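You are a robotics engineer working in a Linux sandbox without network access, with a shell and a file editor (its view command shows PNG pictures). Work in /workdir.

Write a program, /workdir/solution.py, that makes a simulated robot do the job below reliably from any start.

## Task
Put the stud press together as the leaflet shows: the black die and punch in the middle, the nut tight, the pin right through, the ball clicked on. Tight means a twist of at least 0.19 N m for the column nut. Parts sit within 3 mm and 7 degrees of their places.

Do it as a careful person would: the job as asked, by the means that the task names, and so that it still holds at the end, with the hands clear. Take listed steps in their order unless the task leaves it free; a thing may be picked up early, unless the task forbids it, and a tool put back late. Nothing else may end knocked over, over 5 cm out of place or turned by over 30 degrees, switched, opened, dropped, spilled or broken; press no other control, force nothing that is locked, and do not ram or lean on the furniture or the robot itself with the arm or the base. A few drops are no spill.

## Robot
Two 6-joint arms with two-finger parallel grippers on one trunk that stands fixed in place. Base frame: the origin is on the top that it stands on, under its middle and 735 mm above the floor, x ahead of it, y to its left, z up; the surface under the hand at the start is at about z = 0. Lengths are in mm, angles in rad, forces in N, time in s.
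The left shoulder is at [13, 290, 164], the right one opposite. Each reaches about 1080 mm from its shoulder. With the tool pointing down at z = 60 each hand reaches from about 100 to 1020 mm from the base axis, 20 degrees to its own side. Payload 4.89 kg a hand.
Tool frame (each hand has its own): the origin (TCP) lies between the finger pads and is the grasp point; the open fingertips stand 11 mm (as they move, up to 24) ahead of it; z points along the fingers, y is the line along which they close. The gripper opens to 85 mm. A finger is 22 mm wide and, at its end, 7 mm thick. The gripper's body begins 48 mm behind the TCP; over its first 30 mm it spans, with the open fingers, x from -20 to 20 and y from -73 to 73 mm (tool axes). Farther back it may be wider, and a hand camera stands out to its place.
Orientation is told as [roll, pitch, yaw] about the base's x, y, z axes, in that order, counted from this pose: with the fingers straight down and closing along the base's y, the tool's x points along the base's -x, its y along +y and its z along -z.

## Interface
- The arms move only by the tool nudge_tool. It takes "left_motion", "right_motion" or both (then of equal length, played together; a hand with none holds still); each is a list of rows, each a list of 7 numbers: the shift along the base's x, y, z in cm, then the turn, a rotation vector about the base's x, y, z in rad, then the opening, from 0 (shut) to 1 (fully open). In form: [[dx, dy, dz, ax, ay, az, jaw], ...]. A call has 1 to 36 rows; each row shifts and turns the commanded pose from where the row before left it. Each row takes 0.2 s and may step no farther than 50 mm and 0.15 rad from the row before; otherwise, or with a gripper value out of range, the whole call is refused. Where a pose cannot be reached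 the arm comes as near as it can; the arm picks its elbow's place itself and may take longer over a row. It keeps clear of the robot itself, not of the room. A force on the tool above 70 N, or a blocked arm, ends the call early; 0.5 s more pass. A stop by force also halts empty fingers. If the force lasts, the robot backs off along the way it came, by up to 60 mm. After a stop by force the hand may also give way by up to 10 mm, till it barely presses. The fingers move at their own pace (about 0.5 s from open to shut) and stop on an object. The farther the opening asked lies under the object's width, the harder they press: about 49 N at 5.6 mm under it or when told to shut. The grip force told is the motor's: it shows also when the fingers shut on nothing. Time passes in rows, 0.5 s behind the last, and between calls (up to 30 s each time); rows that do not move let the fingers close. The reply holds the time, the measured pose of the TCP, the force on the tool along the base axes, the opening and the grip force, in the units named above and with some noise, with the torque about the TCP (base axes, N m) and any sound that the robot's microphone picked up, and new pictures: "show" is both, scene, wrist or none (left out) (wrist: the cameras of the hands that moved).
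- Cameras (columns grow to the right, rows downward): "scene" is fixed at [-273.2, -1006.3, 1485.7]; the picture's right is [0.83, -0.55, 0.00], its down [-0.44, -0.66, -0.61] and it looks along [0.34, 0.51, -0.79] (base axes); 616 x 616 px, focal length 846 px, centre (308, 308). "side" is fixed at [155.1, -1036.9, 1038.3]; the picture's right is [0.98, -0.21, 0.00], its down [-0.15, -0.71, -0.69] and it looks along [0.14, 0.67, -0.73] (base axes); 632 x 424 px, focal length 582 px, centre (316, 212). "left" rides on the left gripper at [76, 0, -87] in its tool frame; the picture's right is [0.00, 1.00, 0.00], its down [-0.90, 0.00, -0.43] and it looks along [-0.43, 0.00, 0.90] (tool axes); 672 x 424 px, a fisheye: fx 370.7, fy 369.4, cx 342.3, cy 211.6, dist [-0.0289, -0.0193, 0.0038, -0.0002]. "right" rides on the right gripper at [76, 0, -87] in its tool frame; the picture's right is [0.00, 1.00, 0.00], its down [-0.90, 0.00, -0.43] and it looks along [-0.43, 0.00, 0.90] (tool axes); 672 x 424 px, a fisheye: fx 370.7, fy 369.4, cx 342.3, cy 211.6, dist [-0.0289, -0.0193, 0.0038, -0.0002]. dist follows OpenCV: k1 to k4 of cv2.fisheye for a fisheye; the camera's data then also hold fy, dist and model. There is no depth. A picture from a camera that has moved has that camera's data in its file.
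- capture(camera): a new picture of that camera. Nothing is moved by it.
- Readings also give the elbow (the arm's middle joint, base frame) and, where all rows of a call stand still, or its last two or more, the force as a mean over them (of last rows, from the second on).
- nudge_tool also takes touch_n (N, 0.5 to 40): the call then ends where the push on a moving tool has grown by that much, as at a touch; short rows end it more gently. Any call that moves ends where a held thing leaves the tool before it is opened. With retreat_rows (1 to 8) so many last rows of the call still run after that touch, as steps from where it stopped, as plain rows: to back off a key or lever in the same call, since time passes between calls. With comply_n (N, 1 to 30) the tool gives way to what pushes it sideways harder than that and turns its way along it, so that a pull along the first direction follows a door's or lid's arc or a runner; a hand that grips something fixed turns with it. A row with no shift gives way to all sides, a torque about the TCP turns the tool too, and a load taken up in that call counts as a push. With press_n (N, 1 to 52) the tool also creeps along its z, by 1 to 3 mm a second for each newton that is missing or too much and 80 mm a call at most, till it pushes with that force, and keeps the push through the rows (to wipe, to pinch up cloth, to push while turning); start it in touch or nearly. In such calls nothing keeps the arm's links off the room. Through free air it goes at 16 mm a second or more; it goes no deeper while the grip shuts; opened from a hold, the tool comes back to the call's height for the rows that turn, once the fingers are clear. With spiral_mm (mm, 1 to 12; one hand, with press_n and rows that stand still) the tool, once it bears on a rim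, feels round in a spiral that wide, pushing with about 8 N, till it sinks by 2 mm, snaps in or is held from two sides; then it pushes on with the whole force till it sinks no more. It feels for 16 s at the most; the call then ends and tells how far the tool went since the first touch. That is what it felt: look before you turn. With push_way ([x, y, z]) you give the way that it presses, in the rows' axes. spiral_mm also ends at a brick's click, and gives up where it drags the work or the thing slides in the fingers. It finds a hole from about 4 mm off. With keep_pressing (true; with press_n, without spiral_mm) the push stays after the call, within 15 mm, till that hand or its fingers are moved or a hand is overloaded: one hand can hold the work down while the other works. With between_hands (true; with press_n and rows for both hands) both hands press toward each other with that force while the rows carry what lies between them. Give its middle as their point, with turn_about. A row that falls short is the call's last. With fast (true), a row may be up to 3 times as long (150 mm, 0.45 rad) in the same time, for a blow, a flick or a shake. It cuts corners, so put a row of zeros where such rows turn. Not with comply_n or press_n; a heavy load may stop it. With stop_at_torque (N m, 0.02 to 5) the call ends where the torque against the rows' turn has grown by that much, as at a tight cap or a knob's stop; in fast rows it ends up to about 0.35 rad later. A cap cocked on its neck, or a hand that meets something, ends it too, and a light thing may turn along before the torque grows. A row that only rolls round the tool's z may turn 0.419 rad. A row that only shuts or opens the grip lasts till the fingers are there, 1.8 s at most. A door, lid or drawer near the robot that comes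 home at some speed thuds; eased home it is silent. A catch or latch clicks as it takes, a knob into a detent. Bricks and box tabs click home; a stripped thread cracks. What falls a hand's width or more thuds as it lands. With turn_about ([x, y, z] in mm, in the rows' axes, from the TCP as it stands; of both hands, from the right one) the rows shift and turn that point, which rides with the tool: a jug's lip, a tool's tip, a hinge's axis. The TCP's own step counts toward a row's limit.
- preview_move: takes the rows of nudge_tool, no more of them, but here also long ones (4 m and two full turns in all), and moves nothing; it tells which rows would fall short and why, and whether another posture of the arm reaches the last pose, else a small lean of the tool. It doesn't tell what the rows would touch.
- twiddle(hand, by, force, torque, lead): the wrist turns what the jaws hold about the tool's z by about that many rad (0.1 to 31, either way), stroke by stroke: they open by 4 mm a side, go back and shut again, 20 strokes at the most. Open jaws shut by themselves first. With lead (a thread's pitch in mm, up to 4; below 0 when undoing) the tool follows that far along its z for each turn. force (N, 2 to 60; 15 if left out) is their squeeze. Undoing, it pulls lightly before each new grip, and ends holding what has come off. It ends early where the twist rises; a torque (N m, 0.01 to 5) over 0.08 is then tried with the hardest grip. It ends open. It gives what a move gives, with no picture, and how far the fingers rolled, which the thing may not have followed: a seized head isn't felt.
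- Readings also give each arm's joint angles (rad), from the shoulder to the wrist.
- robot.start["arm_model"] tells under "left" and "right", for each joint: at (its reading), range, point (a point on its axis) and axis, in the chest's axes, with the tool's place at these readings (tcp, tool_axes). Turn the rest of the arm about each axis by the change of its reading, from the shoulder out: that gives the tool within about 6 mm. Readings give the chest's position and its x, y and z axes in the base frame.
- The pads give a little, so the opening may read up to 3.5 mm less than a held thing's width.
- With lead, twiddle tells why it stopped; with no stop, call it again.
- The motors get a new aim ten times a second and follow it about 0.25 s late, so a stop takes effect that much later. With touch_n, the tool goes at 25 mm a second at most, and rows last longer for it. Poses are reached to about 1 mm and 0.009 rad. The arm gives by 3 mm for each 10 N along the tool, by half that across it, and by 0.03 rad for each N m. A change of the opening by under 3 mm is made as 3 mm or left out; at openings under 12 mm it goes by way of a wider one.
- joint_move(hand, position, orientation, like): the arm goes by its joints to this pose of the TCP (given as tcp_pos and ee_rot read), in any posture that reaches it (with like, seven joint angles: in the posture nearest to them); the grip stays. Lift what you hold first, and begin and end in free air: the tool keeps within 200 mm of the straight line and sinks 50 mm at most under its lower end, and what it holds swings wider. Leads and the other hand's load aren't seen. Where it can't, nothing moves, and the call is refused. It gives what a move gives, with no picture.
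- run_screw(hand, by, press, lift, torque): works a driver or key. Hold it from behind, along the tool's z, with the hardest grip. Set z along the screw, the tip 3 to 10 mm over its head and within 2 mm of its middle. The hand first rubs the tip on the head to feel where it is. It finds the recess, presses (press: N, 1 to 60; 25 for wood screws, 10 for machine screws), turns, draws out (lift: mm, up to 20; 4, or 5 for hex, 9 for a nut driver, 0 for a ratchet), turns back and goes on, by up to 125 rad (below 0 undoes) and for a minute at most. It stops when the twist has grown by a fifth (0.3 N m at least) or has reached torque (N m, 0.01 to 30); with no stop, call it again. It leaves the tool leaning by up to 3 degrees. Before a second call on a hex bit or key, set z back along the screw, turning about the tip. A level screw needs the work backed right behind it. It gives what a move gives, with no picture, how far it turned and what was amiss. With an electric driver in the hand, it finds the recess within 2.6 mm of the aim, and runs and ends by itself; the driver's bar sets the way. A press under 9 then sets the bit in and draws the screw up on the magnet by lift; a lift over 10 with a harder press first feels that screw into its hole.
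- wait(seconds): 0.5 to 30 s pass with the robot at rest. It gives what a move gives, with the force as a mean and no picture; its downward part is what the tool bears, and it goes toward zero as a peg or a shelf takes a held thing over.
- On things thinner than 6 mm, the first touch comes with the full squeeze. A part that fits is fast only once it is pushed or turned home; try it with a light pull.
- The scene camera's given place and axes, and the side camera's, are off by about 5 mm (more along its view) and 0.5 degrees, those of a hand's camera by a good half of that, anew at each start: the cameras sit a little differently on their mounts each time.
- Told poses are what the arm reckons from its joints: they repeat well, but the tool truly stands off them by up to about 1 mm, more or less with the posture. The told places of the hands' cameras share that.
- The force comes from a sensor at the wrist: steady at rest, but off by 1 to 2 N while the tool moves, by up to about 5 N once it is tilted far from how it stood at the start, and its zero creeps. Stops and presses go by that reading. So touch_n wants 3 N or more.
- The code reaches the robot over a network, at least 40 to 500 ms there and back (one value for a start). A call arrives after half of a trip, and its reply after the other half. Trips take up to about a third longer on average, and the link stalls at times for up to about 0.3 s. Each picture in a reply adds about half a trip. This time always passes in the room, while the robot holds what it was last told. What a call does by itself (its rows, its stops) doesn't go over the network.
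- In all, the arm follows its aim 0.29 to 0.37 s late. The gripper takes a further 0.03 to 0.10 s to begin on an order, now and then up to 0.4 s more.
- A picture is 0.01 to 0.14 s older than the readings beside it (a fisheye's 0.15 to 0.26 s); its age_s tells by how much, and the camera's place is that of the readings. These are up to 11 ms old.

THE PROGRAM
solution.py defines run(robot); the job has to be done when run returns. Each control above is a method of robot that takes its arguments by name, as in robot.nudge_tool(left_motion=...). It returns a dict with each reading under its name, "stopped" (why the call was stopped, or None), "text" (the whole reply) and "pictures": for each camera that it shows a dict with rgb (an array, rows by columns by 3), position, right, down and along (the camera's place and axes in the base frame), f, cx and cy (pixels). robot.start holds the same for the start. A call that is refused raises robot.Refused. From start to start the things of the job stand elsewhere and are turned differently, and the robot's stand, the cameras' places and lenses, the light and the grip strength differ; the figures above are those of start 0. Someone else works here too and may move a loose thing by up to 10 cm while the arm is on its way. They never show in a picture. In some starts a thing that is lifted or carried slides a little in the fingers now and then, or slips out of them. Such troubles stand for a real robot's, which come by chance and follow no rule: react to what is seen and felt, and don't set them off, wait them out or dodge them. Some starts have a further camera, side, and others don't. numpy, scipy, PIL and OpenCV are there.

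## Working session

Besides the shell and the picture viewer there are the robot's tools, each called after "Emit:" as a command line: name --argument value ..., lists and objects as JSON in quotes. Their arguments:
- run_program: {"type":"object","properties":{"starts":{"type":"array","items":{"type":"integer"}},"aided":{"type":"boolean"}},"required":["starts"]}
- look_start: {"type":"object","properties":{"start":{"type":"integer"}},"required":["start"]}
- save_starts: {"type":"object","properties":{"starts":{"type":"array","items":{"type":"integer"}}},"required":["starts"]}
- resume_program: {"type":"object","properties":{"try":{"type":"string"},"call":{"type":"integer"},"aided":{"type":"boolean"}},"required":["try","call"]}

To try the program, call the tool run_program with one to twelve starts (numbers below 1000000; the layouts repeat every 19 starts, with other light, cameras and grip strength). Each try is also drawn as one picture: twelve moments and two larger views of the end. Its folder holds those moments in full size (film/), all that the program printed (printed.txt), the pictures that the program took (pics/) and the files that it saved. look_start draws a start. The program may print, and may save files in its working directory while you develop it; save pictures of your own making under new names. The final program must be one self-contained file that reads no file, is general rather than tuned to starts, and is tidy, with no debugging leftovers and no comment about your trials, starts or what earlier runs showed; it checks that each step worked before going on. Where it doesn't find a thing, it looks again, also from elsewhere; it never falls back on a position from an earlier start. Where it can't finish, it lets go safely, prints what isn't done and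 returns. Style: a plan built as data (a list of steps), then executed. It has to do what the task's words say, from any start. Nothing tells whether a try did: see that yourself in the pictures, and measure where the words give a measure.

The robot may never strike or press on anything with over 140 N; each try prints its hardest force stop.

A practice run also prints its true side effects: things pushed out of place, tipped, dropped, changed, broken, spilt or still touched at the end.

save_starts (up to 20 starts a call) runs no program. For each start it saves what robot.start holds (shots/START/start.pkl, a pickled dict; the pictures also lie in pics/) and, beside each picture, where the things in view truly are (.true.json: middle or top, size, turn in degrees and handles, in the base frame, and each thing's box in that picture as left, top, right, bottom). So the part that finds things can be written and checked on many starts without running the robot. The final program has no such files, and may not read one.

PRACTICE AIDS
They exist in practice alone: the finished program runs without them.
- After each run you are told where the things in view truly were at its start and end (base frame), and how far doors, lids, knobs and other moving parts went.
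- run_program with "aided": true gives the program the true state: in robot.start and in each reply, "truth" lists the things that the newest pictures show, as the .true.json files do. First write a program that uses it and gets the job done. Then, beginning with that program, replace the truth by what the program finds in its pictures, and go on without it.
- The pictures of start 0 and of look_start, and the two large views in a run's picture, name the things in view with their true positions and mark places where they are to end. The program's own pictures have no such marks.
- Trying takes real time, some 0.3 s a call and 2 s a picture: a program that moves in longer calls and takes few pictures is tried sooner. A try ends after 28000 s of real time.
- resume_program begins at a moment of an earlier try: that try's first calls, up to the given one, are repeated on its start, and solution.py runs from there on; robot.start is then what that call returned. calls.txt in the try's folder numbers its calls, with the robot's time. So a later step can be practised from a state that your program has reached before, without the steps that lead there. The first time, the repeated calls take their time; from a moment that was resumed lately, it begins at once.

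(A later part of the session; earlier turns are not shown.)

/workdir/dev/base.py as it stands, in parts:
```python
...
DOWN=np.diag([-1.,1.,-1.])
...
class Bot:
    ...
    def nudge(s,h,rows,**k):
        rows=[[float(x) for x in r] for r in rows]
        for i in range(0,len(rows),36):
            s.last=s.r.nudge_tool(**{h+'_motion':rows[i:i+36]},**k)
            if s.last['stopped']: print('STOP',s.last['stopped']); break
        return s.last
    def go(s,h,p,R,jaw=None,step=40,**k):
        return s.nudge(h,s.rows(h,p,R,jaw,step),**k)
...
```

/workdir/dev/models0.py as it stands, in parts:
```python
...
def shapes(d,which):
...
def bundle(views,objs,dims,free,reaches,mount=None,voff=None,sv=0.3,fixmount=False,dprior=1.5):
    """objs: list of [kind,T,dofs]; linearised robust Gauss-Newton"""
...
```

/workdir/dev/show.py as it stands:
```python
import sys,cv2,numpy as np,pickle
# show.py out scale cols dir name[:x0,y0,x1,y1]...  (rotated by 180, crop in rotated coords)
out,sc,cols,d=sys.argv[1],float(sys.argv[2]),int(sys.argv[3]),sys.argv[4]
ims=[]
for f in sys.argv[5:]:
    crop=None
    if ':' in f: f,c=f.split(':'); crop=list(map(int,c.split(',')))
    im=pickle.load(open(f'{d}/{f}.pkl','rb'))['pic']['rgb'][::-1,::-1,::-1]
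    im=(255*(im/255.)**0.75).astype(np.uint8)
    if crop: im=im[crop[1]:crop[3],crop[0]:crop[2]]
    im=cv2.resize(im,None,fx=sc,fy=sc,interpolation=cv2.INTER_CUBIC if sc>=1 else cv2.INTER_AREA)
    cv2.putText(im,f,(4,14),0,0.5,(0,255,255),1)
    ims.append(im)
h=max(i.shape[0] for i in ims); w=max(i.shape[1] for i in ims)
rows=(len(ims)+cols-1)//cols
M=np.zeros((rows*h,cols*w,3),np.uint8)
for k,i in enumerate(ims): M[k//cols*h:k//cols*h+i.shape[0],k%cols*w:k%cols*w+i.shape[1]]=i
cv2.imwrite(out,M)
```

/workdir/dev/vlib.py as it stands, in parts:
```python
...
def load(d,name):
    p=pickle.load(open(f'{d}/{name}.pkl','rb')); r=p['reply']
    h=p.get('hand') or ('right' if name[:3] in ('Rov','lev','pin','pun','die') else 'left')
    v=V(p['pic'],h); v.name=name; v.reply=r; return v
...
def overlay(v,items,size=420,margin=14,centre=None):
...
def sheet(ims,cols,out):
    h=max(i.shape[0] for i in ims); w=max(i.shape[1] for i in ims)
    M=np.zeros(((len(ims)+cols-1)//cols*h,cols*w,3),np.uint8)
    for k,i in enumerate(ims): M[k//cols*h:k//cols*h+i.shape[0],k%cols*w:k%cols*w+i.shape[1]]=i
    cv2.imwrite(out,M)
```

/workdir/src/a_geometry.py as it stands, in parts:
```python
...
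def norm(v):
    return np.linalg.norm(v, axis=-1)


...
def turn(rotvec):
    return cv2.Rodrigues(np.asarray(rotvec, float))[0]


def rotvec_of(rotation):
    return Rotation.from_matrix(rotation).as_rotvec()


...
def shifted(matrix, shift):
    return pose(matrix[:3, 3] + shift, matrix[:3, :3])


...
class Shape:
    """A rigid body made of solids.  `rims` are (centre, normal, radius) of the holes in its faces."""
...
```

Emit:
run_program --starts '[1]'

```text
start 1: the program ran to its end; ended at 58 s after 46 calls; force stops 0; side effects: none; picture: runs/005_start1/film.png
truly, at the start (base frame, mm): edge fence middle [208.0, 159.0, 28.0], turned 79.0 degrees; press head middle [373.0, 245.0, 48.0], turned 73.0 degrees; thick washer middle [330.0, 385.0, 23.0], turned -90.0 degrees; stud die middle [235.0, -195.0, 26.0], turned -90.0 degrees; return spring middle [208.0, 46.0, 23.0], turned 169.0 degrees; stud punch middle [355.0, -195.0, 43.0], turned -90.0 degrees; eyelet die middle [241.0, -283.0, 24.0], turned 61.0 degrees; return spring middle [220.0, -240.0, 23.0], turned 12.0 degrees; eyelet punch middle [375.0, -270.0, 43.0], turned -19.0 degrees; stud die middle [291.0, -60.0, 24.0], turned 3.0 degrees; return spring middle [505.0, -297.0, 23.0], turned 52.0 degrees; stud punch middle [328.0, -97.0, 43.0], turned 96.0 degrees; press lever middle [467.0, -170.0, 58.0], turned -90.0 degrees; pivot pin middle [449.0, -294.0, 27.0], turned 24.0 degrees; column nut middle [442.0, 404.0, 19.0], turned -166.0 degrees; handle ball middle [507.0, 363.0, 26.0], turned -166.0 degrees
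truly, at the end (base frame, mm): edge fence middle [208.0, 159.0, 28.0], turned 79.0 degrees; press head middle [373.0, 245.0, 48.0], turned 73.0 degrees; thick washer middle [330.0, 385.0, 23.0], turned -90.0 degrees; stud die middle [235.0, -195.0, 26.0], turned -90.0 degrees; return spring middle [208.0, 46.0, 23.0], turned 169.0 degrees; stud punch middle [355.0, -195.0, 43.0], turned -90.0 degrees; eyelet die middle [241.0, -283.0, 24.0], turned 61.0 degrees; return spring middle [220.0, -240.0, 23.0], turned 12.0 degrees; eyelet punch middle [375.0, -270.0, 43.0], turned -19.0 degrees; stud die middle [291.0, -60.0, 24.0], turned 3.0 degrees; return spring middle [505.0, -297.0, 23.0], turned 52.0 degrees; stud punch middle [328.0, -97.0, 43.0], turned 96.0 degrees; press lever middle [467.0, -170.0, 58.0], turned -90.0 degrees; pivot pin middle [449.0, -294.0, 27.0], turned 24.0 degrees; column nut middle [442.0, 404.0, 19.0], turned -166.0 degrees; handle ball middle [507.0, 363.0, 26.0], turned -166.0 degrees
e
dx 3.0 26.4 [401.9, -249.8, 200.6] [0.002, -0.002, -0.004] [-1.1, 0.3, -0.1] 85.1 None
dx -3.0 27.5 [399.4, -249.9, 200.4] [0.002, -0.002, -0.004] [0.0, -0.3, -0.3] 85.1 None
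dy 0.5 28.6 [399.5, -249.9, 200.5] [0.002, -0.002, -0.004] [-0.5, -0.6, -0.1] 85.1 None
dy 0.5 29.8 [398.8, -248.6, 200.3] [0.002, -0.002, -0.004] [-0.4, -0.4, -0.2] 85.1 None
dy -0.5 30.9 [399.4, -249.9, 200.3] [0.002, -0.002, -0.004] [-0.6, 0.4, 0.2] 85.1 None
dy -0.5 32.0 [399.4, -249.8, 200.2] [0.002, -0.002, -0.004] [-0.5, 0.2, -0.1] 85.1 None
rx 0.004 33.2 [399.4, -249.8, 200.2] [0.002, -0.002, -0.004] [-0.5, 0.7, -0.3] 85.1 None
rx 0.004 34.3 [399.4, -249.8, 200.3] [0.002, -0.002, -0.004] [-0.3, 0.5, -0.2] 85.1 None
rx -0.004 35.4 [399.4, -249.8, 200.2] [0.002, -0.002, -0.004] [-0.6, 0.4, 0.0] 85.1 None
rx -0.004 36.5 [399.4, -249.8, 200.3] [0.002, -0.002, -0.004] [-0.4, 0.8, -0.1] 85.1 None
dz -30.0 38.1 [399.0, -249.9, 170.2] [0.002, -0.002, -0.004] [0.1, 0.1, 0.4] 85.1 None
dz -30.0 39.6 [399.1, -249.9, 139.7] [0.002, -0.002, -0.004] [-0.8, -0.3, 0.0] 85.1 None
dz -30.0 41.2 [399.3, -249.6, 110.5] [0.002, -0.002, -0.004] [0.1, -0.3, 0.4] 85.1 None
dz 30.0 42.7 [398.9, -249.9, 140.4] [0.002, -0.003, -0.004] [-0.4, 0.0, -0.2] 85.1 None
dz 30.0 44.2 [398.8, -249.8, 170.5] [0.002, -0.002, -0.004] [-0.2, -0.2, 0.2] 85.1 None
dz 30.0 45.8 [398.9, -249.7, 200.4] [0.002, -0.002, -0.004] [-0.1, 0.2, -0.2] 85.1 None
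jaw 0.50 47.1 [399.0, -249.7, 200.3] [0.002, -0.002, -0.002] [-0.1, 0.0, -0.5] 43.2 None
jaw 0.30 48.4 [399.0, -249.7, 200.2] [0.002, -0.002, -0.002] [-0.9, -0.1, -0.7] 25.9 None
jaw 0.28 50.1 [399.0, -249.7, 200.2] [0.002, -0.002, -0.002] [-0.5, -0.1, -0.9] 22.7 None
jaw 0.20 51.5 [399.0, -249.7, 200.2] [0.002, -0.002, -0.002] [-0.4, -0.1, -0.8] 16.8 None
jaw 0.10 52.8 [399.0, -249.7, 200.1] [0.002, -0.002, -0.002] [-0.5, 0.0, -0.7] 8.0 None
jaw 0.00 54.2 [398.9, -249.7, 200.1] [0.002, -0.002, -0.002] [-0.4, -0.2, -0.9] 0.0 None
jaw 0.05 55.9 [398.9, -249.6, 200.0] [0.002, -0.002, -0.002] [-0.4, -0.5, -0.6] 4.0 None
jaw 1.00 57.6 [398.9, -249.6, 200.0] [0.002, -0.002, -0.002] [-0.4, -0.1, -0.6] 85.1 None
{'stopped': None, 'text': "right hand would fall short: row 1 (row 1: the arm would meet the robot's body; short by 141.0 mm and 0.0 rad; no clear posture reaches the last pose from here)", 'right hand would fall short': "row 1 (row 1: the arm would meet the robot's body; short by 141.0 mm and 0.0 rad; no clear posture reaches the last pose from here)", 'pictures': {}}
```

```bash
cd /workdir; cat runs/005_start1/printed.txt | head -32
```

```text
start 0.0 [510.5, -233.4, 363.2] [0.002, -0.002, -0.004] [0.0, 0.0, 0.0] 85.1 None
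go 1.8 [399.2, -249.9, 200.4] [0.002, -0.003, -0.004] [-0.3, 0.3, -0.1] 85.1 None
[ 322.7 -248.9  287.2]
wait 3.3 [399.6, -249.8, 200.8] [0.002, -0.002, -0.004] [-0.3, 0.3, -0.3] 85.1 None
wait 4.6 [399.6, -249.8, 200.8] [0.002, -0.002, -0.004] [-0.5, 0.2, -0.5] 85.1 None
wait 5.9 [399.6, -249.8, 200.8] [0.002, -0.002, -0.004] [-0.1, 0.3, -0.3] 85.1 None
zero 7.1 [399.6, -249.8, 200.8] [0.002, -0.002, -0.004] [-0.4, 0.5, -0.1] 85.1 None
zero 8.2 [399.6, -249.8, 200.8] [0.002, -0.002, -0.004] [-0.3, 0.5, -0.1] 85.1 None
zero 9.4 [399.6, -249.8, 200.8] [0.002, -0.002, -0.004] [0.0, 0.4, -0.5] 85.1 None
dx 0.2 10.5 [399.6, -249.8, 200.8] [0.002, -0.002, -0.004] [0.1, 0.4, -0.4] 85.1 None
dx 0.2 11.6 [399.6, -249.8, 200.8] [0.002, -0.002, -0.004] [0.0, 0.5, -0.3] 85.1 None
dx 0.2 12.8 [400.6, -250.5, 199.7] [0.002, -0.002, -0.004] [-0.3, 0.0, -0.5] 85.1 None
dx 0.2 13.9 [400.6, -250.5, 199.7] [0.002, -0.002, -0.004] [-0.5, 0.1, -0.1] 85.1 None
dx 0.2 15.1 [400.6, -250.4, 199.7] [0.002, -0.002, -0.004] [-0.4, 0.2, -0.1] 85.1 None
dx -0.2 16.2 [400.6, -250.4, 199.7] [0.002, -0.002, -0.004] [-0.5, 0.1, -0.3] 85.1 None
dx -0.2 17.3 [400.6, -250.4, 199.7] [0.002, -0.002, -0.004] [-0.5, 0.1, 0.1] 85.1 None
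dx -0.2 18.5 [400.6, -250.4, 199.7] [0.002, -0.002, -0.004] [-0.7, 0.0, -0.2] 85.1 None
dx -0.5 19.6 [399.8, -249.9, 200.7] [0.002, -0.002, -0.004] [-0.1, 0.2, -0.2] 85.1 None
dx -0.5 20.7 [399.8, -249.9, 200.7] [0.002, -0.002, -0.004] [0.0, 0.0, -0.1] 85.1 None
dx 1.0 21.9 [399.8, -249.9, 200.7] [0.002, -0.002, -0.004] [-0.2, 0.2, -0.1] 85.1 None
dx 1.0 23.0 [400.9, -249.4, 200.6] [0.002, -0.002, -0.004] [0.0, 0.0, -0.5] 85.1 None
dx -1.0 24.1 [400.4, -250.1, 200.6] [0.002, -0.002, -0.004] [-0.5, -0.4, -0.2] 85.1 None
dx -1.0 25.3 [399.4, -249.8, 200.6] [0.002, -0.002, -0.004] [-0.4, -0.4, -0.3] 85.1 None
dx 3.0 26.4 [401.9, -249.8, 200.6] [0.002, -0.002, -0.004] [-1.1, 0.3, -0.1] 85.1 None
dx -3.0 27.5 [399.4, -249.9, 200.4] [0.002, -0.002, -0.004] [0.0, -0.3, -0.3] 85.1 None
dy 0.5 28.6 [399.5, -249.9, 200.5] [0.002, -0.002, -0.004] [-0.5, -0.6, -0.1] 85.1 None
dy 0.5 29.8 [398.8, -248.6, 200.3] [0.002, -0.002, -0.004] [-0.4, -0.4, -0.2] 85.1 None
dy -0.5 30.9 [399.4, -249.9, 200.3] [0.002, -0.002, -0.004] [-0.6, 0.4, 0.2] 85.1 None
dy -0.5 32.0 [399.4, -249.8, 200.2] [0.002, -0.002, -0.004] [-0.5, 0.2, -0.1] 85.1 None
rx 0.004 33.2 [399.4, -249.8, 200.2] [0.002, -0.002, -0.004] [-0.5, 0.7, -0.3] 85.1 None
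rx 0.004 34.3 [399.4, -249.8, 200.3] [0.002, -0.002, -0.004] [-0.3, 0.5, -0.2] 85.1 None
rx -0.004 35.4 [399.4, -249.8, 200.2] [0.002, -0.002, -0.004] [-0.6, 0.4, 0.0] 85.1 None
```

```bash
cd /workdir; cat > solution.py <<'E'
import sys; sys.path.insert(0,'/workdir/dev')
from base import *
def run(robot):
    b=Bot(robot); log=[]
    def pr(c,r,h='right'): log.append((c.copy(),r[h+'_tcp_pos'],r[h+'_ee_rot'],r[h+'_joint angles']))
    c=np.array([400.,-250,200,0,0,0])
    r=b.go('right',c[:3],DOWN)
    for sgn,n in ((1,40),(-1,25)):
        for i in range(n):
            d=sgn*np.array([0.3,0.3,-0.2,0.0015,0.0,0.0015]); c+=d
            r=b.nudge('right',[[*(d[:3]/10),*d[3:],1],[0,0,0,0,0,0,1]]); pr(c,r)
    pickle.dump((log,robot.start['arm_model']),open('log.pkl','wb'))
E
```

```text
(no output)
```

Emit:
run_program --starts '[1]'

```text
start 1: the program ran to its end; ended at 89 s after 66 calls; force stops 0; side effects: none; picture: runs/006_start1/film.png
truly, at the start (base frame, mm): edge fence middle [208.0, 159.0, 28.0], turned 79.0 degrees; press head middle [373.0, 245.0, 48.0], turned 73.0 degrees; thick washer middle [330.0, 385.0, 23.0], turned -90.0 degrees; stud die middle [235.0, -195.0, 26.0], turned -90.0 degrees; return spring middle [208.0, 46.0, 23.0], turned 169.0 degrees; stud punch middle [355.0, -195.0, 43.0], turned -90.0 degrees; eyelet die middle [241.0, -283.0, 24.0], turned 61.0 degrees; return spring middle [220.0, -240.0, 23.0], turned 12.0 degrees; eyelet punch middle [375.0, -270.0, 43.0], turned -19.0 degrees; stud die middle [291.0, -60.0, 24.0], turned 3.0 degrees; return spring middle [505.0, -297.0, 23.0], turned 52.0 degrees; stud punch middle [328.0, -97.0, 43.0], turned 96.0 degrees; press lever middle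 [467.0, -170.0, 58.0], turned -90.0 degrees; pivot pin middle [449.0, -294.0, 27.0], turned 24.0 degrees; column nut middle [442.0, 404.0, 19.0], turned -166.0 degrees; handle ball middle [507.0, 363.0, 26.0], turned -166.0 degrees
truly, at the end (base frame, mm): edge fence middle [208.0, 159.0, 28.0], turned 79.0 degrees; press head middle [373.0, 245.0, 48.0], turned 73.0 degrees; thick washer middle [330.0, 385.0, 23.0], turned -90.0 degrees; stud die middle [235.0, -195.0, 26.0], turned -90.0 degrees; return spring middle [208.0, 46.0, 23.0], turned 169.0 degrees; stud punch middle [355.0, -195.0, 43.0], turned -90.0 degrees; eyelet die middle [241.0, -283.0, 24.0], turned 61.0 degrees; return spring middle [220.0, -240.0, 23.0], turned 12.0 degrees; eyelet punch middle [375.0, -270.0, 43.0], turned -19.0 degrees; stud die middle [291.0, -60.0, 24.0], turned 3.0 degrees; return spring middle [505.0, -297.0, 23.0], turned 52.0 degrees; stud punch middle [328.0, -97.0, 43.0], turned 96.0 degrees; press lever middle [467.0, -170.0, 58.0], turned -90.0 degrees; pivot pin middle [449.0, -294.0, 27.0], turned 24.0 degrees; column nut middle [442.0, 404.0, 19.0], turned -166.0 degrees; handle ball middle [507.0, 363.0, 26.0], turned -166.0 degrees
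```

```bash
cd /workdir; python3 -c "
import pickle,numpy as np
log,am=pickle.load(open('runs/006_start1/log.pkl','rb'))
Q=np.array([l[3] for l in log])
for j in (0,1,3,4,5,6): print(j,' '.join('%d'%round(1000*(q-Q[0,j])) for q in Q[:,j]), Q[0,j])
E=np.array([np.array(l[1])-l[0][:3] for l in log]); print(E.mean(0),E.std(0))
print(am['right']['at'])
"
```

```text
0 0 3 2 2 3 -5 -2 -2 -2 -2 -2 -4 -4 -2 -2 2 -5 -4 -4 -4 -4 -9 -7 -7 -9 -5 -5 -9 -7 -7 -7 -5 -12 -9 -9 -9 -7 -7 -10 -10 -10 -14 -14 -7 -9 -9 -12 -12 -12 -7 -7 -10 -9 -9 -9 -5 -5 -7 -7 -7 -9 -4 -5 -5 -5 0.103
1 0 1 3 3 7 5 8 8 12 12 12 12 12 14 14 15 14 17 17 17 22 19 22 21 24 26 26 24 24 29 29 31 31 33 33 33 36 36 36 36 36 33 33 36 35 33 31 31 31 29 29 28 28 21 22 24 24 21 19 19 17 19 17 17 17 -0.272
3 0 -2 -4 -4 -5 -5 -4 -4 -7 -7 -7 -2 -2 -4 -4 -5 -2 -2 -2 -2 -9 -4 -4 -4 -4 -5 -5 -4 -4 -4 -4 -5 -5 -7 -5 -5 -7 -7 -5 -5 -5 -4 -4 -7 -5 -7 -5 -5 -5 -7 -7 -7 -7 -2 -2 -5 -4 -5 -4 -4 -2 -9 -7 -7 -7 2.187
4 0 2 2 2 2 -1 2 2 4 4 4 11 11 11 11 13 16 21 21 21 13 18 21 21 21 21 21 27 27 30 30 30 27 28 32 32 32 32 37 37 37 37 37 32 30 28 28 28 28 21 21 20 20 27 27 21 21 18 18 18 16 9 9 9 9 1.916
5 0 0 0 0 0 -12 -12 -12 -12 -12 -12 -17 -17 -17 -17 -17 -24 -24 -24 -24 -30 -37 -37 -37 -37 -37 -37 -44 -44 -44 -44 -44 -52 -52 -52 -52 -52 -52 -59 -59 -59 -59 -59 -52 -52 -52 -52 -52 -52 -45 -45 -45 -45 -40 -40 -33 -33 -33 -33 -33 -33 -24 -26 -26 -26 1.569
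6 0 3 1 1 3 -14 -11 -11 -9 -9 -9 -19 -19 -16 -16 -14 -30 -26 -28 -28 -28 -42 -39 -40 -40 -39 -39 -47 -47 -47 -47 -46 -58 -56 -56 -56 -63 -63 -67 -67 -67 -70 -70 -63 -65 -56 -58 -58 -58 -46 -46 -47 -47 -47 -47 -35 -35 -37 -35 -35 -39 -25 -26 -26 -26 0.098
[-0.18        0.18615385  0.20461538] [0.31826452 0.33506689 0.32221864]
[0.11362, -0.05568, 0.0, 1.58389, 1.53065, 1.56905, 0.11746]
```

```bash
cd /workdir; cat > dev/arm0.py <<'E'
import sys,pickle
sys.path.insert(0,'/workdir/src')
from a_geometry import *
CAM=pose([76,0,-87],np.array([[0,1,0],[-0.9033,0,-0.4291],[-0.4291,0,0.9033]]).T)
class Arm:
    def __init__(s,robot,name):
        s.robot=robot; s.name=name; s.reply=robot.start; s.aim=s.pose; s.width=85 if s.read('width')>83 else s.read('width')
    def read(s,k): return s.reply[s.name+'_'+k]
    @property
    def pose(s): return pose(s.read('tcp_pos'),Rotation.from_euler('xyz',s.read('ee_rot')).as_matrix()@DOWN)
    @property
    def force(s): return np.array(s.read('wrist_force'))
    def rows(s,goals,step=40,astep=0.14):
        rows=[]; a=s.aim
        for g in goals:
            d=g[:3,3]-a[:3,3]; w=rotvec_of(g[:3,:3]@a[:3,:3].T)
            n=max(1,math.ceil(max(norm(d)/step,norm(w)/astep)))
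            rows+=[[*(d/n/10),*(w/n),min(1,s.width/85)]]*n; a=g
        return rows
    def move(s,*goals,width=None,step=40,still=0,show=None,**k):
        if width is not None: s.width=width
        goals=goals or [s.aim]
        rows=s.rows(goals,step)+[[0]*6+[min(1,s.width/85)]]*still
        rows=[[float(x) for x in r] for r in rows]
        for i in range(0,len(rows),36):
            o=dict(k)
            if show and i+36>=len(rows): o['show']=show
            s.reply=s.robot.nudge_tool(**{s.name+'_motion':rows[i:i+36]},**o)
            if s.reply['stopped']: break
        s.aim=goals[-1]
        if s.reply['stopped'] or 'press_n' in k or norm(s.pose[:3,3]-s.aim[:3,3])>5:
            if not k: print('!! short',s.reply['stopped'],(s.pose[:3,3]-s.aim[:3,3]).round(1))
            s.aim=s.pose
        elif not k and norm(s.force)<6: s.aim=shifted(s.aim,0.4*(s.pose[:3,3]-s.aim[:3,3]))
        return s.reply
    def over(s,goal,z=260,**k):
        a=s.aim
        return s.move(shifted(a,Z*max(0,z-a[2,3])),shifted(goal,Z*max(0,z-goal[2,3])),goal,**k)
    def snap(s,name,goal=None,z=260):
        r=s.move(still=2,show='wrist') if goal is None else s.over(goal,z,still=3,show='wrist')
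        pic=r['pictures'].get(s.name) or s.robot.capture(camera=s.name)['pictures'][s.name]
        pickle.dump({'pic':pic,'hand':s.name,'reply':{k:v for k,v in r.items() if k!='pictures'}},open(name+'.pkl','wb'))
        return pic
    def log(s,tag):
        r=s.reply; extra={k:v for k,v in r.items() if not k.startswith(('left_','right_','chest','left joints','right joints')) and k not in('text','pictures','clock','truth','arm_model') and v}
        print(tag,r['clock'],s.read('tcp_pos'),s.read('ee_rot'),'F',s.read('wrist_force'),'T',s.read('wrist_torque'),'w',s.read('width'),s.read('finger_force'),extra or '')
def look(target,dist,yaw=0.,pitch=0.,off=0.12):
    R=turn(Z*yaw)@turn(Y*(0.4435-pitch-off))@DOWN
    d=turn(Z*yaw)@np.array([np.sin(pitch),0,-np.cos(pitch)])
    return pose(np.array(target)-dist*d-R@CAM[:3,3],R)
def down(p,yaw=0.): return pose(p,turn(Z*yaw)@DOWN)
E
cat > solution.py <<'E'
import sys; sys.path.insert(0,'/workdir/dev')
from arm0 import *
def run(robot):
    L,R=Arm(robot,'left'),Arm(robot,'right')
    R.over(down([400,-450,330]))
    def base(A,t):
        A.snap(t+'b0',look([380,40,30],300,0,0.15))
        A.snap(t+'b1',look([400,40,60],250,0,0.7))
        A.snap(t+'b2',look([400,40,70],250,-1.4,0.7))
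        A.snap(t+'b3',look([400,40,70],250,1.4,0.7))
        A.snap(t+'b4',look([350,40,40],170,0,0.5))
        A.snap(t+'b5',look([350,40,40],190,1.2,0.1))
        A.snap(t+'b6',look([458,40,150],150,0.5,0.8))
        A.snap(t+'b7',look([458,40,150],150,-0.5,0.2))
    base(L,'L')
    for i,(y,p) in enumerate([(0,0.1),(0,0.75),(-1.57,0.75),(1.3,0.75),(2.6,0.7),(-1.0,0.3)]): L.snap('head%d'%i,look([373,245,50],190,y,p))
    for i,(y,p) in enumerate([(0,0.0),(1.4,0.8)]):
        L.snap('washer%d'%i,look([330,385,20],150,y,p)); L.snap('nut%d'%i,look([442,404,20],150,y,p)); L.snap('ball%d'%i,look([507,363,20],150,y*0.5,p))
    L.snap('fence0',look([208,159,30],200,-1.57,0.4)); L.snap('fence1',look([208,159,30],200,-0.2,-0.1)); L.snap('fence2',look([208,159,30],200,-2.6,0.5))
    L.snap('roomL',look([600,400,0],450,0.6,0.6)); L.snap('roomF',look([600,40,100],420,0,0.8));L.snap('roomS',look([620,100,100],350,-1.0,0.7)); L.snap('roomB',look([100,0,0],420,-1.6,0.3))
    L.over(down([400,420,330]))
    base(R,'R')
    for i,(y,p) in enumerate([(0,0.0),(0,0.75),(1.57,0.8),(-1.3,0.8),(0.8,0.5)]): R.snap('lever%d'%i,look([467,-170,45],180,y,p))
    for i,(y,p) in enumerate([(0,0.0),(0,0.75),(1.57,0.7)]): R.snap('pin%d'%i,look([470,-294,27],150,y,p))
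    R.snap('punch0',look([328,-97,50],160,0.2,0.85)); R.snap('punch1',look([375,-270,50],160,1.2,0.85)); R.snap('punch2',look([355,-195,50],150,0,0.1))
    R.snap('die0',look([291,-60,25],160,0.3,0.9)); R.snap('die1',look([291,-60,25],140,1.3,0.2)); R.snap('die2',look([235,-240,25],150,1.57,0.7))
    R.snap('roomR',look([450,-450,0],450,-0.6,0.6))
    # the gripper seen by the other hand
    for w in (85,22):
        for yaw in (0,1.57):
            R.over(down([400,-100,300],yaw),width=w); 
            L.snap('grip%d_%d'%(w,yaw),look([400,-100,360],330,-1.57,1.3,0.2),z=300); print(R.pose.round(3).tolist())
E
```

```text
(no output)
```

Emit:
run_program --starts '[1]'

```text
start 1: the program ran to its end; ended at 279 s after 60 calls; force stops 0; side effects: none; picture: runs/007_start1/film.png
truly, at the start (base frame, mm): edge fence middle [208.0, 159.0, 28.0], turned 79.0 degrees; press head middle [373.0, 245.0, 48.0], turned 73.0 degrees; thick washer middle [330.0, 385.0, 23.0], turned -90.0 degrees; stud die middle [235.0, -195.0, 26.0], turned -90.0 degrees; return spring middle [208.0, 46.0, 23.0], turned 169.0 degrees; stud punch middle [355.0, -195.0, 43.0], turned -90.0 degrees; eyelet die middle [241.0, -283.0, 24.0], turned 61.0 degrees; return spring middle [220.0, -240.0, 23.0], turned 12.0 degrees; eyelet punch middle [375.0, -270.0, 43.0], turned -19.0 degrees; stud die middle [291.0, -60.0, 24.0], turned 3.0 degrees; return spring middle [505.0, -297.0, 23.0], turned 52.0 degrees; stud punch middle [328.0, -97.0, 43.0], turned 96.0 degrees; press lever middle [467.0, -170.0, 58.0], turned -90.0 degrees; pivot pin middle [449.0, -294.0, 27.0], turned 24.0 degrees; column nut middle [442.0, 404.0, 19.0], turned -166.0 degrees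; handle ball middle [507.0, 363.0, 26.0], turned -166.0 degrees
truly, at the end (base frame, mm): edge fence middle [208.0, 159.0, 28.0], turned 79.0 degrees; press head middle [373.0, 245.0, 48.0], turned 73.0 degrees; thick washer middle [330.0, 385.0, 23.0], turned -90.0 degrees; stud die middle [235.0, -195.0, 26.0], turned -90.0 degrees; return spring middle [208.0, 46.0, 23.0], turned 169.0 degrees; stud punch middle [355.0, -195.0, 43.0], turned -90.0 degrees; eyelet die middle [241.0, -283.0, 24.0], turned 61.0 degrees; return spring middle [220.0, -240.0, 23.0], turned 12.0 degrees; eyelet punch middle [375.0, -270.0, 43.0], turned -19.0 degrees; stud die middle [291.0, -60.0, 24.0], turned 3.0 degrees; return spring middle [505.0, -297.0, 23.0], turned 52.0 degrees; stud punch middle [328.0, -97.0, 43.0], turned 96.0 degrees; press lever middle [467.0, -170.0, 58.0], turned -90.0 degrees; pivot pin middle [449.0, -294.0, 27.0], turned 24.0 degrees; column nut middle [442.0, 404.0, 19.0], turned -166.0 degrees; handle ball middle [507.0, 363.0, 26.0], turned -166.0 degrees
!! short None [  7.3   5.5 116.8]
!! short None [-187.6 -109.5  -35.6]
!! short None [-123.1  160.2  -76.7]
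!! short None [-0.   0.3 89. ]
[[-1.0, 0.002, 0.002, 399.6], [0.002, 1.0, -0.002, -99.7], [-0.002, -0.002, -1.0, 300.2], [0.0, 0.0, 0.0, 1.0]]
[[0.0, -1.0, 0.005, 400.0], [-1.0, -0.0, 0.003, -100.0], [-0.003, -0.005, -1.0, 299.8], [0.0, 0.0, 0.0, 1.0]]
[[-1.0, 0.0, 0.002, 400.1], [-0.0, 1.0, -0.003, -100.0], [-0.002, -0.003, -1.0, 300.1], [0.0, 0.0, 0.0, 1.0]]
[[0.005, -1.0, 0.007, 400.0], [-1.0, -0.005, 0.003, -100.1], [-0.003, -0.007, -1.0, 300.0], [0.0, 0.0, 0.0, 1.0]]
```

```bash
cd /workdir; ls runs/007_start1/*.pkl | wc -l; cd dev; cat > t3.py <<'E'
from models0 import *
import glob,os
np.set_printoptions(precision=2,suppress=True,linewidth=150)
D='/workdir/runs/007_start1'
vs={os.path.basename(f)[:-4]:None for f in sorted(glob.glob(D+'/*.pkl'))}
vs={n:load(D,n) for n in vs if n[:4] not in('grip','room')}
dims,objs,_,_=pickle.load(open('fit1.pkl','rb'))
objs[7][1][:2,3]=375,-270; objs[20][1][:2,3]=355,-260;objs[17][1][:2,3]=235,-260;objs[19][1][:2,3]=235,-130
dims.update(l_bz=16,l_az=22,l_az0=3,u_z=64,u_r=10,d_r=11,d_z=26,k_r=12)
views=list(vs.values())
m,vo,_=bundle(views,objs,dims,[],[8,7,6,5,4,4],sv=0.05)
print(m)
m,vo,sd=bundle(views,objs,dims,list(dims),[5,5,4,4,3,3,2.5,2,2,2],m,vo,dprior=2.5)
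print({k:v*[1,1,1,1000,1000,1000] for k,v in m.items()}); print(' '.join(f'{k}={dims[k]:.2f}' for k in dims))
print(np.array(list(vo.values())).std(0))
for o in objs: print(o[0],o[1][:3,3],np.degrees(rotvec_of(o[1][:3,:3]))[2].round(2),end=' | ')
pickle.dump((dims,objs,m,vo),open('fit2.pkl','wb'))
def it(*ks): return [(Shape(*shapes(dims,o[0]),spacing=2),o[1]) for i,o in enumerate(objs) if o[0] in ks or i in ks]
sheet([overlay(vs[n],it(*k),390) for n,k in [('Rb4',['base']),('Lb6',['base']),('head3',['head']),('head5',['head']),('lever2',['lever']),('lever3',['lever']),('punch0',[8]),('die0',[5]),('pin1',['pin']),('washer1',['washer']),('nut1',['nut']),('ball1',['ball'])]],4,'/workdir/tmp/a.png')
E
time python3 t3.py
```

```text
54
rms 0.5841544551564569 n 65316 w 21733.825018248852
{'left': array([-0.16, -0.25,  4.43, -0.  ,  0.  ,  0.  ]), 'right': array([ 0.77, -0.36, -1.76,  0.  , -0.  , -0.  ])}
rms 0.3018614924494064 n 65976 w 19246.04537041187
{'left': array([-0.13, -0.09,  4.86, -3.59,  3.78, -0.51]), 'right': array([ 0.31, -1.19, -2.79,  3.58, -0.58, -6.25])}
b_x0=-29.30 b_x1=138.77 b_y=98.92 b_z=28.07 s_y=51.94 s_r=13.89 s_z=44.21 s_hr=4.64 p_x=32.99 p_y=71.89 p_r=2.81 p_z=40.47 c_x=112.88 pd_h=17.29 pd_z=88.59 c_h=9.53 c_z=153.57 st_r=3.84 st_z=174.91 h_bx=13.89 h_by=69.98 h_bz=14.91 h_ry=52.04 h_rr=11.54 h_ri=9.31 h_rz=15.15 h_hr=5.00 h_sy=17.82 h_sz=14.80 h_kx=57.94 h_kh=13.76 h_ky=18.40 h_ki=10.31 h_kz=72.29 h_kf=51.11 h_px=56.12 h_pz=60.95 h_pr=4.38 h_ox=112.56 h_oh=17.91 h_oi=10.77 h_oz=69.01 l_bx=7.12 l_by=65.19 l_bz=13.73 l_ax0=7.65 l_ax1=66.18 l_ay=8.87 l_az0=2.07 l_az=18.95 l_hx=55.53 l_hz=10.88 l_hr=3.94 l_fx=9.95 l_fz=18.39 l_kx=-24.73 l_kz=60.38 l_r=5.12 l_sz=80.10 l_tr=4.45 l_tz=92.06 d_r=10.54 d_z0=14.07 d_z=25.60 d_sr=4.15 u_r=9.44 u_z0=52.50 u_z=63.66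 u_sr=4.17 g_r=7.90 g_z=22.24 g_ri=6.33 w_r=16.56 w_z=6.38 w_hr=4.15 n_r=15.30 n_z=14.70 n_hr=3.89 o_r=15.33 o_z=13.46 f_x=85.90 f_y=7.08 f_z=33.38 f_hx=71.91 f_hr=3.16 i_kr=10.17 i_k=17.43 i_r=3.81 i_l=42.00 k_r=11.49 k_hr=4.97 k_z=13.59 q_z=29.51
[0.27 0.28 0.14]
base [344.98  39.99   0.  ] 0.05 | head [428.59 227.68  11.  ] 162.75 | lever [ 449.91 -168.92   11.  ] 0.08 | die [ 235.64 -193.76   13.  ] 0.0 | die [ 240.96 -282.06   11.  ] -0.0 | die [291.07 -59.49  11.  ] -0.0 | punch [ 355.15 -194.02   11.  ] 0.0 | punch [ 375.69 -268.48   11.  ] -0.0 | punch [328.38 -96.18  11.  ] 0.0 | spring [207.7   45.63  11.  ] -0.0 | spring [ 220.33 -239.2    11.  ] 0.0 | spring [ 505.65 -296.03   11.  ] 0.0 | washer [329.4  384.76  19.  ] 0.0 | nut [441.36 403.97  11.  ] 0.0 | ball [506.22 362.81  11.  ] -0.0 | fence [207.77 158.76  11.  ] -10.59 | pin [ 450.   -305.35   26.74] 1.14 | dholder [ 232.11 -262.36   11.  ] 0.0 | dholder [ 235.29 -194.89   11.  ] 0.0 | dholder [ 234.94 -130.27   11.  ] -0.0 | pholder [ 355.74 -259.32   11.  ] 0.0 | pholder [ 355.33 -194.42   11.  ] -0.0 | pholder [ 355.29 -129.66   11.  ] -0.0 | 
real	0m27.566s
user	0m50.304s
sys	0m0.861s
```

View /workdir/tmp/a.png

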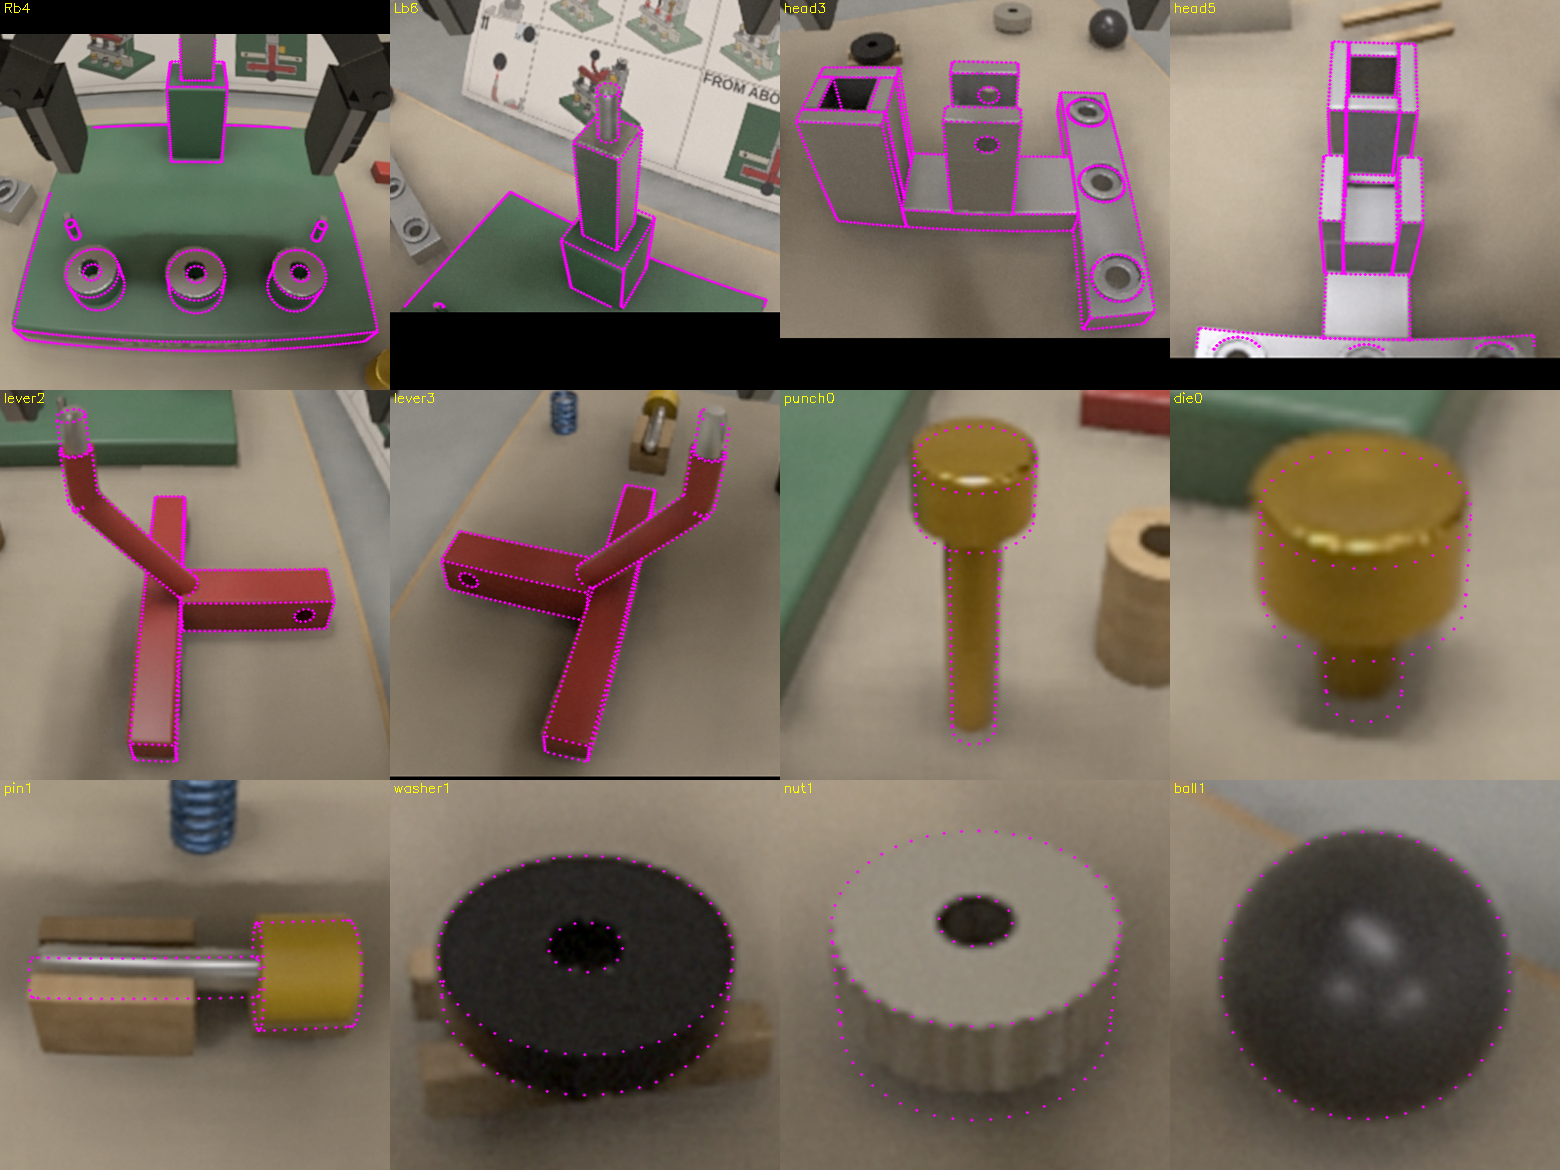

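```bash
cd /workdir/dev; cat > t4.py <<'E'
from models0 import *
import glob,os
np.set_printoptions(precision=2,suppress=True,linewidth=150)
D='/workdir/runs/007_start1'
vs={os.path.basename(f)[:-4]:None for f in sorted(glob.glob(D+'/*.pkl'))}
vs={n:load(D,n) for n in vs if n[:4] not in('grip','room')}
dims,objs,m,_=pickle.load(open('fit2.pkl','rb'))
objs[17][1][:2,3]=235,-260; objs[16][1][2,3]=27.5
dims.update(p_z=46,l_bz=14,l_az=20,l_az0=2,u_z=64,u_r=9.5,d_r=10.5,d_z=26,k_r=11.5,h_bz=14,h_sz=14,h_rz=17,b_z=27,g_z=24,d_sr=4,u_sr=4,l_hz=12,l_hx=54.5,l_kz=61,l_sz=81,l_tz=93,u_z0=52,g_r=8.2,h_kz=73,h_oz=70)
views=list(vs.values())
m['right'][2]=-0.5; m['left'][2]=4
m,vo,_=bundle(views,objs,dims,[],[5,4,4,3,3,2],m,sv=0.2)
print(m)
m,vo,sd=bundle(views,objs,dims,list(dims),[3,2.5,2,2,2,2,2,2],m,vo,dprior=2.5)
print({k:v*[1,1,1,1000,1000,1000] for k,v in m.items()}); print(' '.join(f'{k}={dims[k]:.2f}' for k in dims))
print(np.array(list(vo.values())).std(0))
for o in objs: print(o[0],o[1][:3,3],np.degrees(rotvec_of(o[1][:3,:3]))[2].round(2),end=' | ')
pickle.dump((dims,objs,m,vo),open('fit3.pkl','wb'))
def it(*ks): return [(Shape(*shapes(dims,o[0]),spacing=2),o[1]) for i,o in enumerate(objs) if o[0] in ks or i in ks]
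sheet([overlay(vs[n],it(*k),390) for n,k in [('Rb4',['base']),('head2',['head']),('punch0',[8]),('die0',[5])]],4,'/workdir/tmp/a.png')
E
python3 t4.py; cd ..; python3 dev/show.py tmp/b.png 0.85 3 runs/007_start1 grip85_0 grip85_1 grip22_0 grip22_1 roomL roomF roomS roomB roomR; python3 - <<'E'
import cv2,numpy as np
a=cv2.imread('/workdir/tmp/a.png');b=cv2.imread('/workdir/tmp/b.png')
a=np.pad(a,((0,0),(0,b.shape[1]-a.shape[1]),(0,0))); cv2.imwrite('/workdir/tmp/a.png',np.vstack([a,b]))
E
```

```text
rms 0.32024550726737144 n 65444 w 17776.49848832271
{'left': array([-0.19,  0.1 ,  5.11, -0.  ,  0.  , -0.  ]), 'right': array([ 0.5 , -1.83, -2.2 ,  0.  , -0.  , -0.01])}
rms 0.2893841294065559 n 65381 w 23975.122723714136
{'left': array([-0.07, -0.05,  5.16, -3.13,  4.05, -0.42]), 'right': array([  0.26,  -2.66,  -2.33,   3.24,   0.61, -11.15])}
b_x0=-29.48 b_x1=138.84 b_y=98.89 b_z=27.65 s_y=51.85 s_r=13.88 s_z=44.25 s_hr=4.61 p_x=32.95 p_y=71.85 p_r=2.67 p_z=44.61 c_x=112.71 pd_h=17.24 pd_z=87.23 c_h=9.51 c_z=153.51 st_r=3.86 st_z=174.92 h_bx=13.89 h_by=69.83 h_bz=14.84 h_ry=52.00 h_rr=11.35 h_ri=10.25 h_rz=17.18 h_hr=5.00 h_sy=17.74 h_sz=14.77 h_kx=57.87 h_kh=13.75 h_ky=18.32 h_ki=10.30 h_kz=72.57 h_kf=51.18 h_px=56.01 h_pz=61.02 h_pr=4.39 h_ox=112.41 h_oh=17.86 h_oi=10.74 h_oz=69.39 l_bx=7.22 l_by=65.11 l_bz=12.00 l_ax0=7.80 l_ax1=66.77 l_ay=8.82 l_az0=0.52 l_az=17.47 l_hx=56.10 l_hz=9.28 l_hr=3.97 l_fx=9.88 l_fz=15.99 l_kx=-24.17 l_kz=59.28 l_r=4.95 l_sz=79.00 l_tr=4.06 l_tz=91.90 d_r=10.52 d_z0=13.81 d_z=25.02 d_sr=4.06 u_r=9.47 u_z0=51.61 u_z=62.91 u_sr=4.22 g_r=7.91 g_z=22.74 g_ri=6.36 w_r=16.53 w_z=6.35 w_hr=4.08 n_r=15.29 n_z=14.67 n_hr=3.89 o_r=15.30 o_z=13.39 f_x=85.77 f_y=7.08 f_z=33.32 f_hx=71.79 f_hr=3.12 i_kr=10.08 i_k=17.52 i_r=3.87 i_l=41.82 k_r=11.49 k_hr=4.98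 k_z=14.40 q_z=29.29
[0.37 0.38 0.19]
base [345.05  40.41   0.  ] 0.03 | head [428.53 227.8   11.  ] 162.74 | lever [ 449.19 -168.85   11.  ] 0.12 | die [ 235.73 -194.18   13.  ] 0.0 | die [ 241.24 -282.79   11.  ] -0.0 | die [291.32 -59.19  11.  ] 0.0 | punch [ 355.23 -193.92   11.  ] -0.0 | punch [ 375.4  -268.56   11.  ] -0.0 | punch [328.27 -96.21  11.  ] 0.0 | spring [207.96  45.99  11.  ] -0.0 | spring [ 219.99 -240.     11.  ] 0.0 | spring [ 505.53 -295.74   11.  ] 0.0 | washer [329.52 384.8   19.  ] 0.0 | nut [441.31 403.92  11.  ] 0.0 | ball [506.12 362.88  11.  ] -0.0 | fence [207.97 158.96  11.  ] -10.58 | pin [ 449.91 -305.16   25.91] 1.36 | dholder [ 233.91 -260.85   11.  ] 0.0 | dholder [ 235.79 -194.06   11.  ] 0.0 | dholder [ 235.3  -129.55   11.  ] -0.0 | pholder [ 355.57 -258.65   11.  ] 0.0 | pholder [ 355.44 -193.77   11.  ] -0.0 | pholder [ 355.38 -129.02   11.  ] -0.0 | 
```

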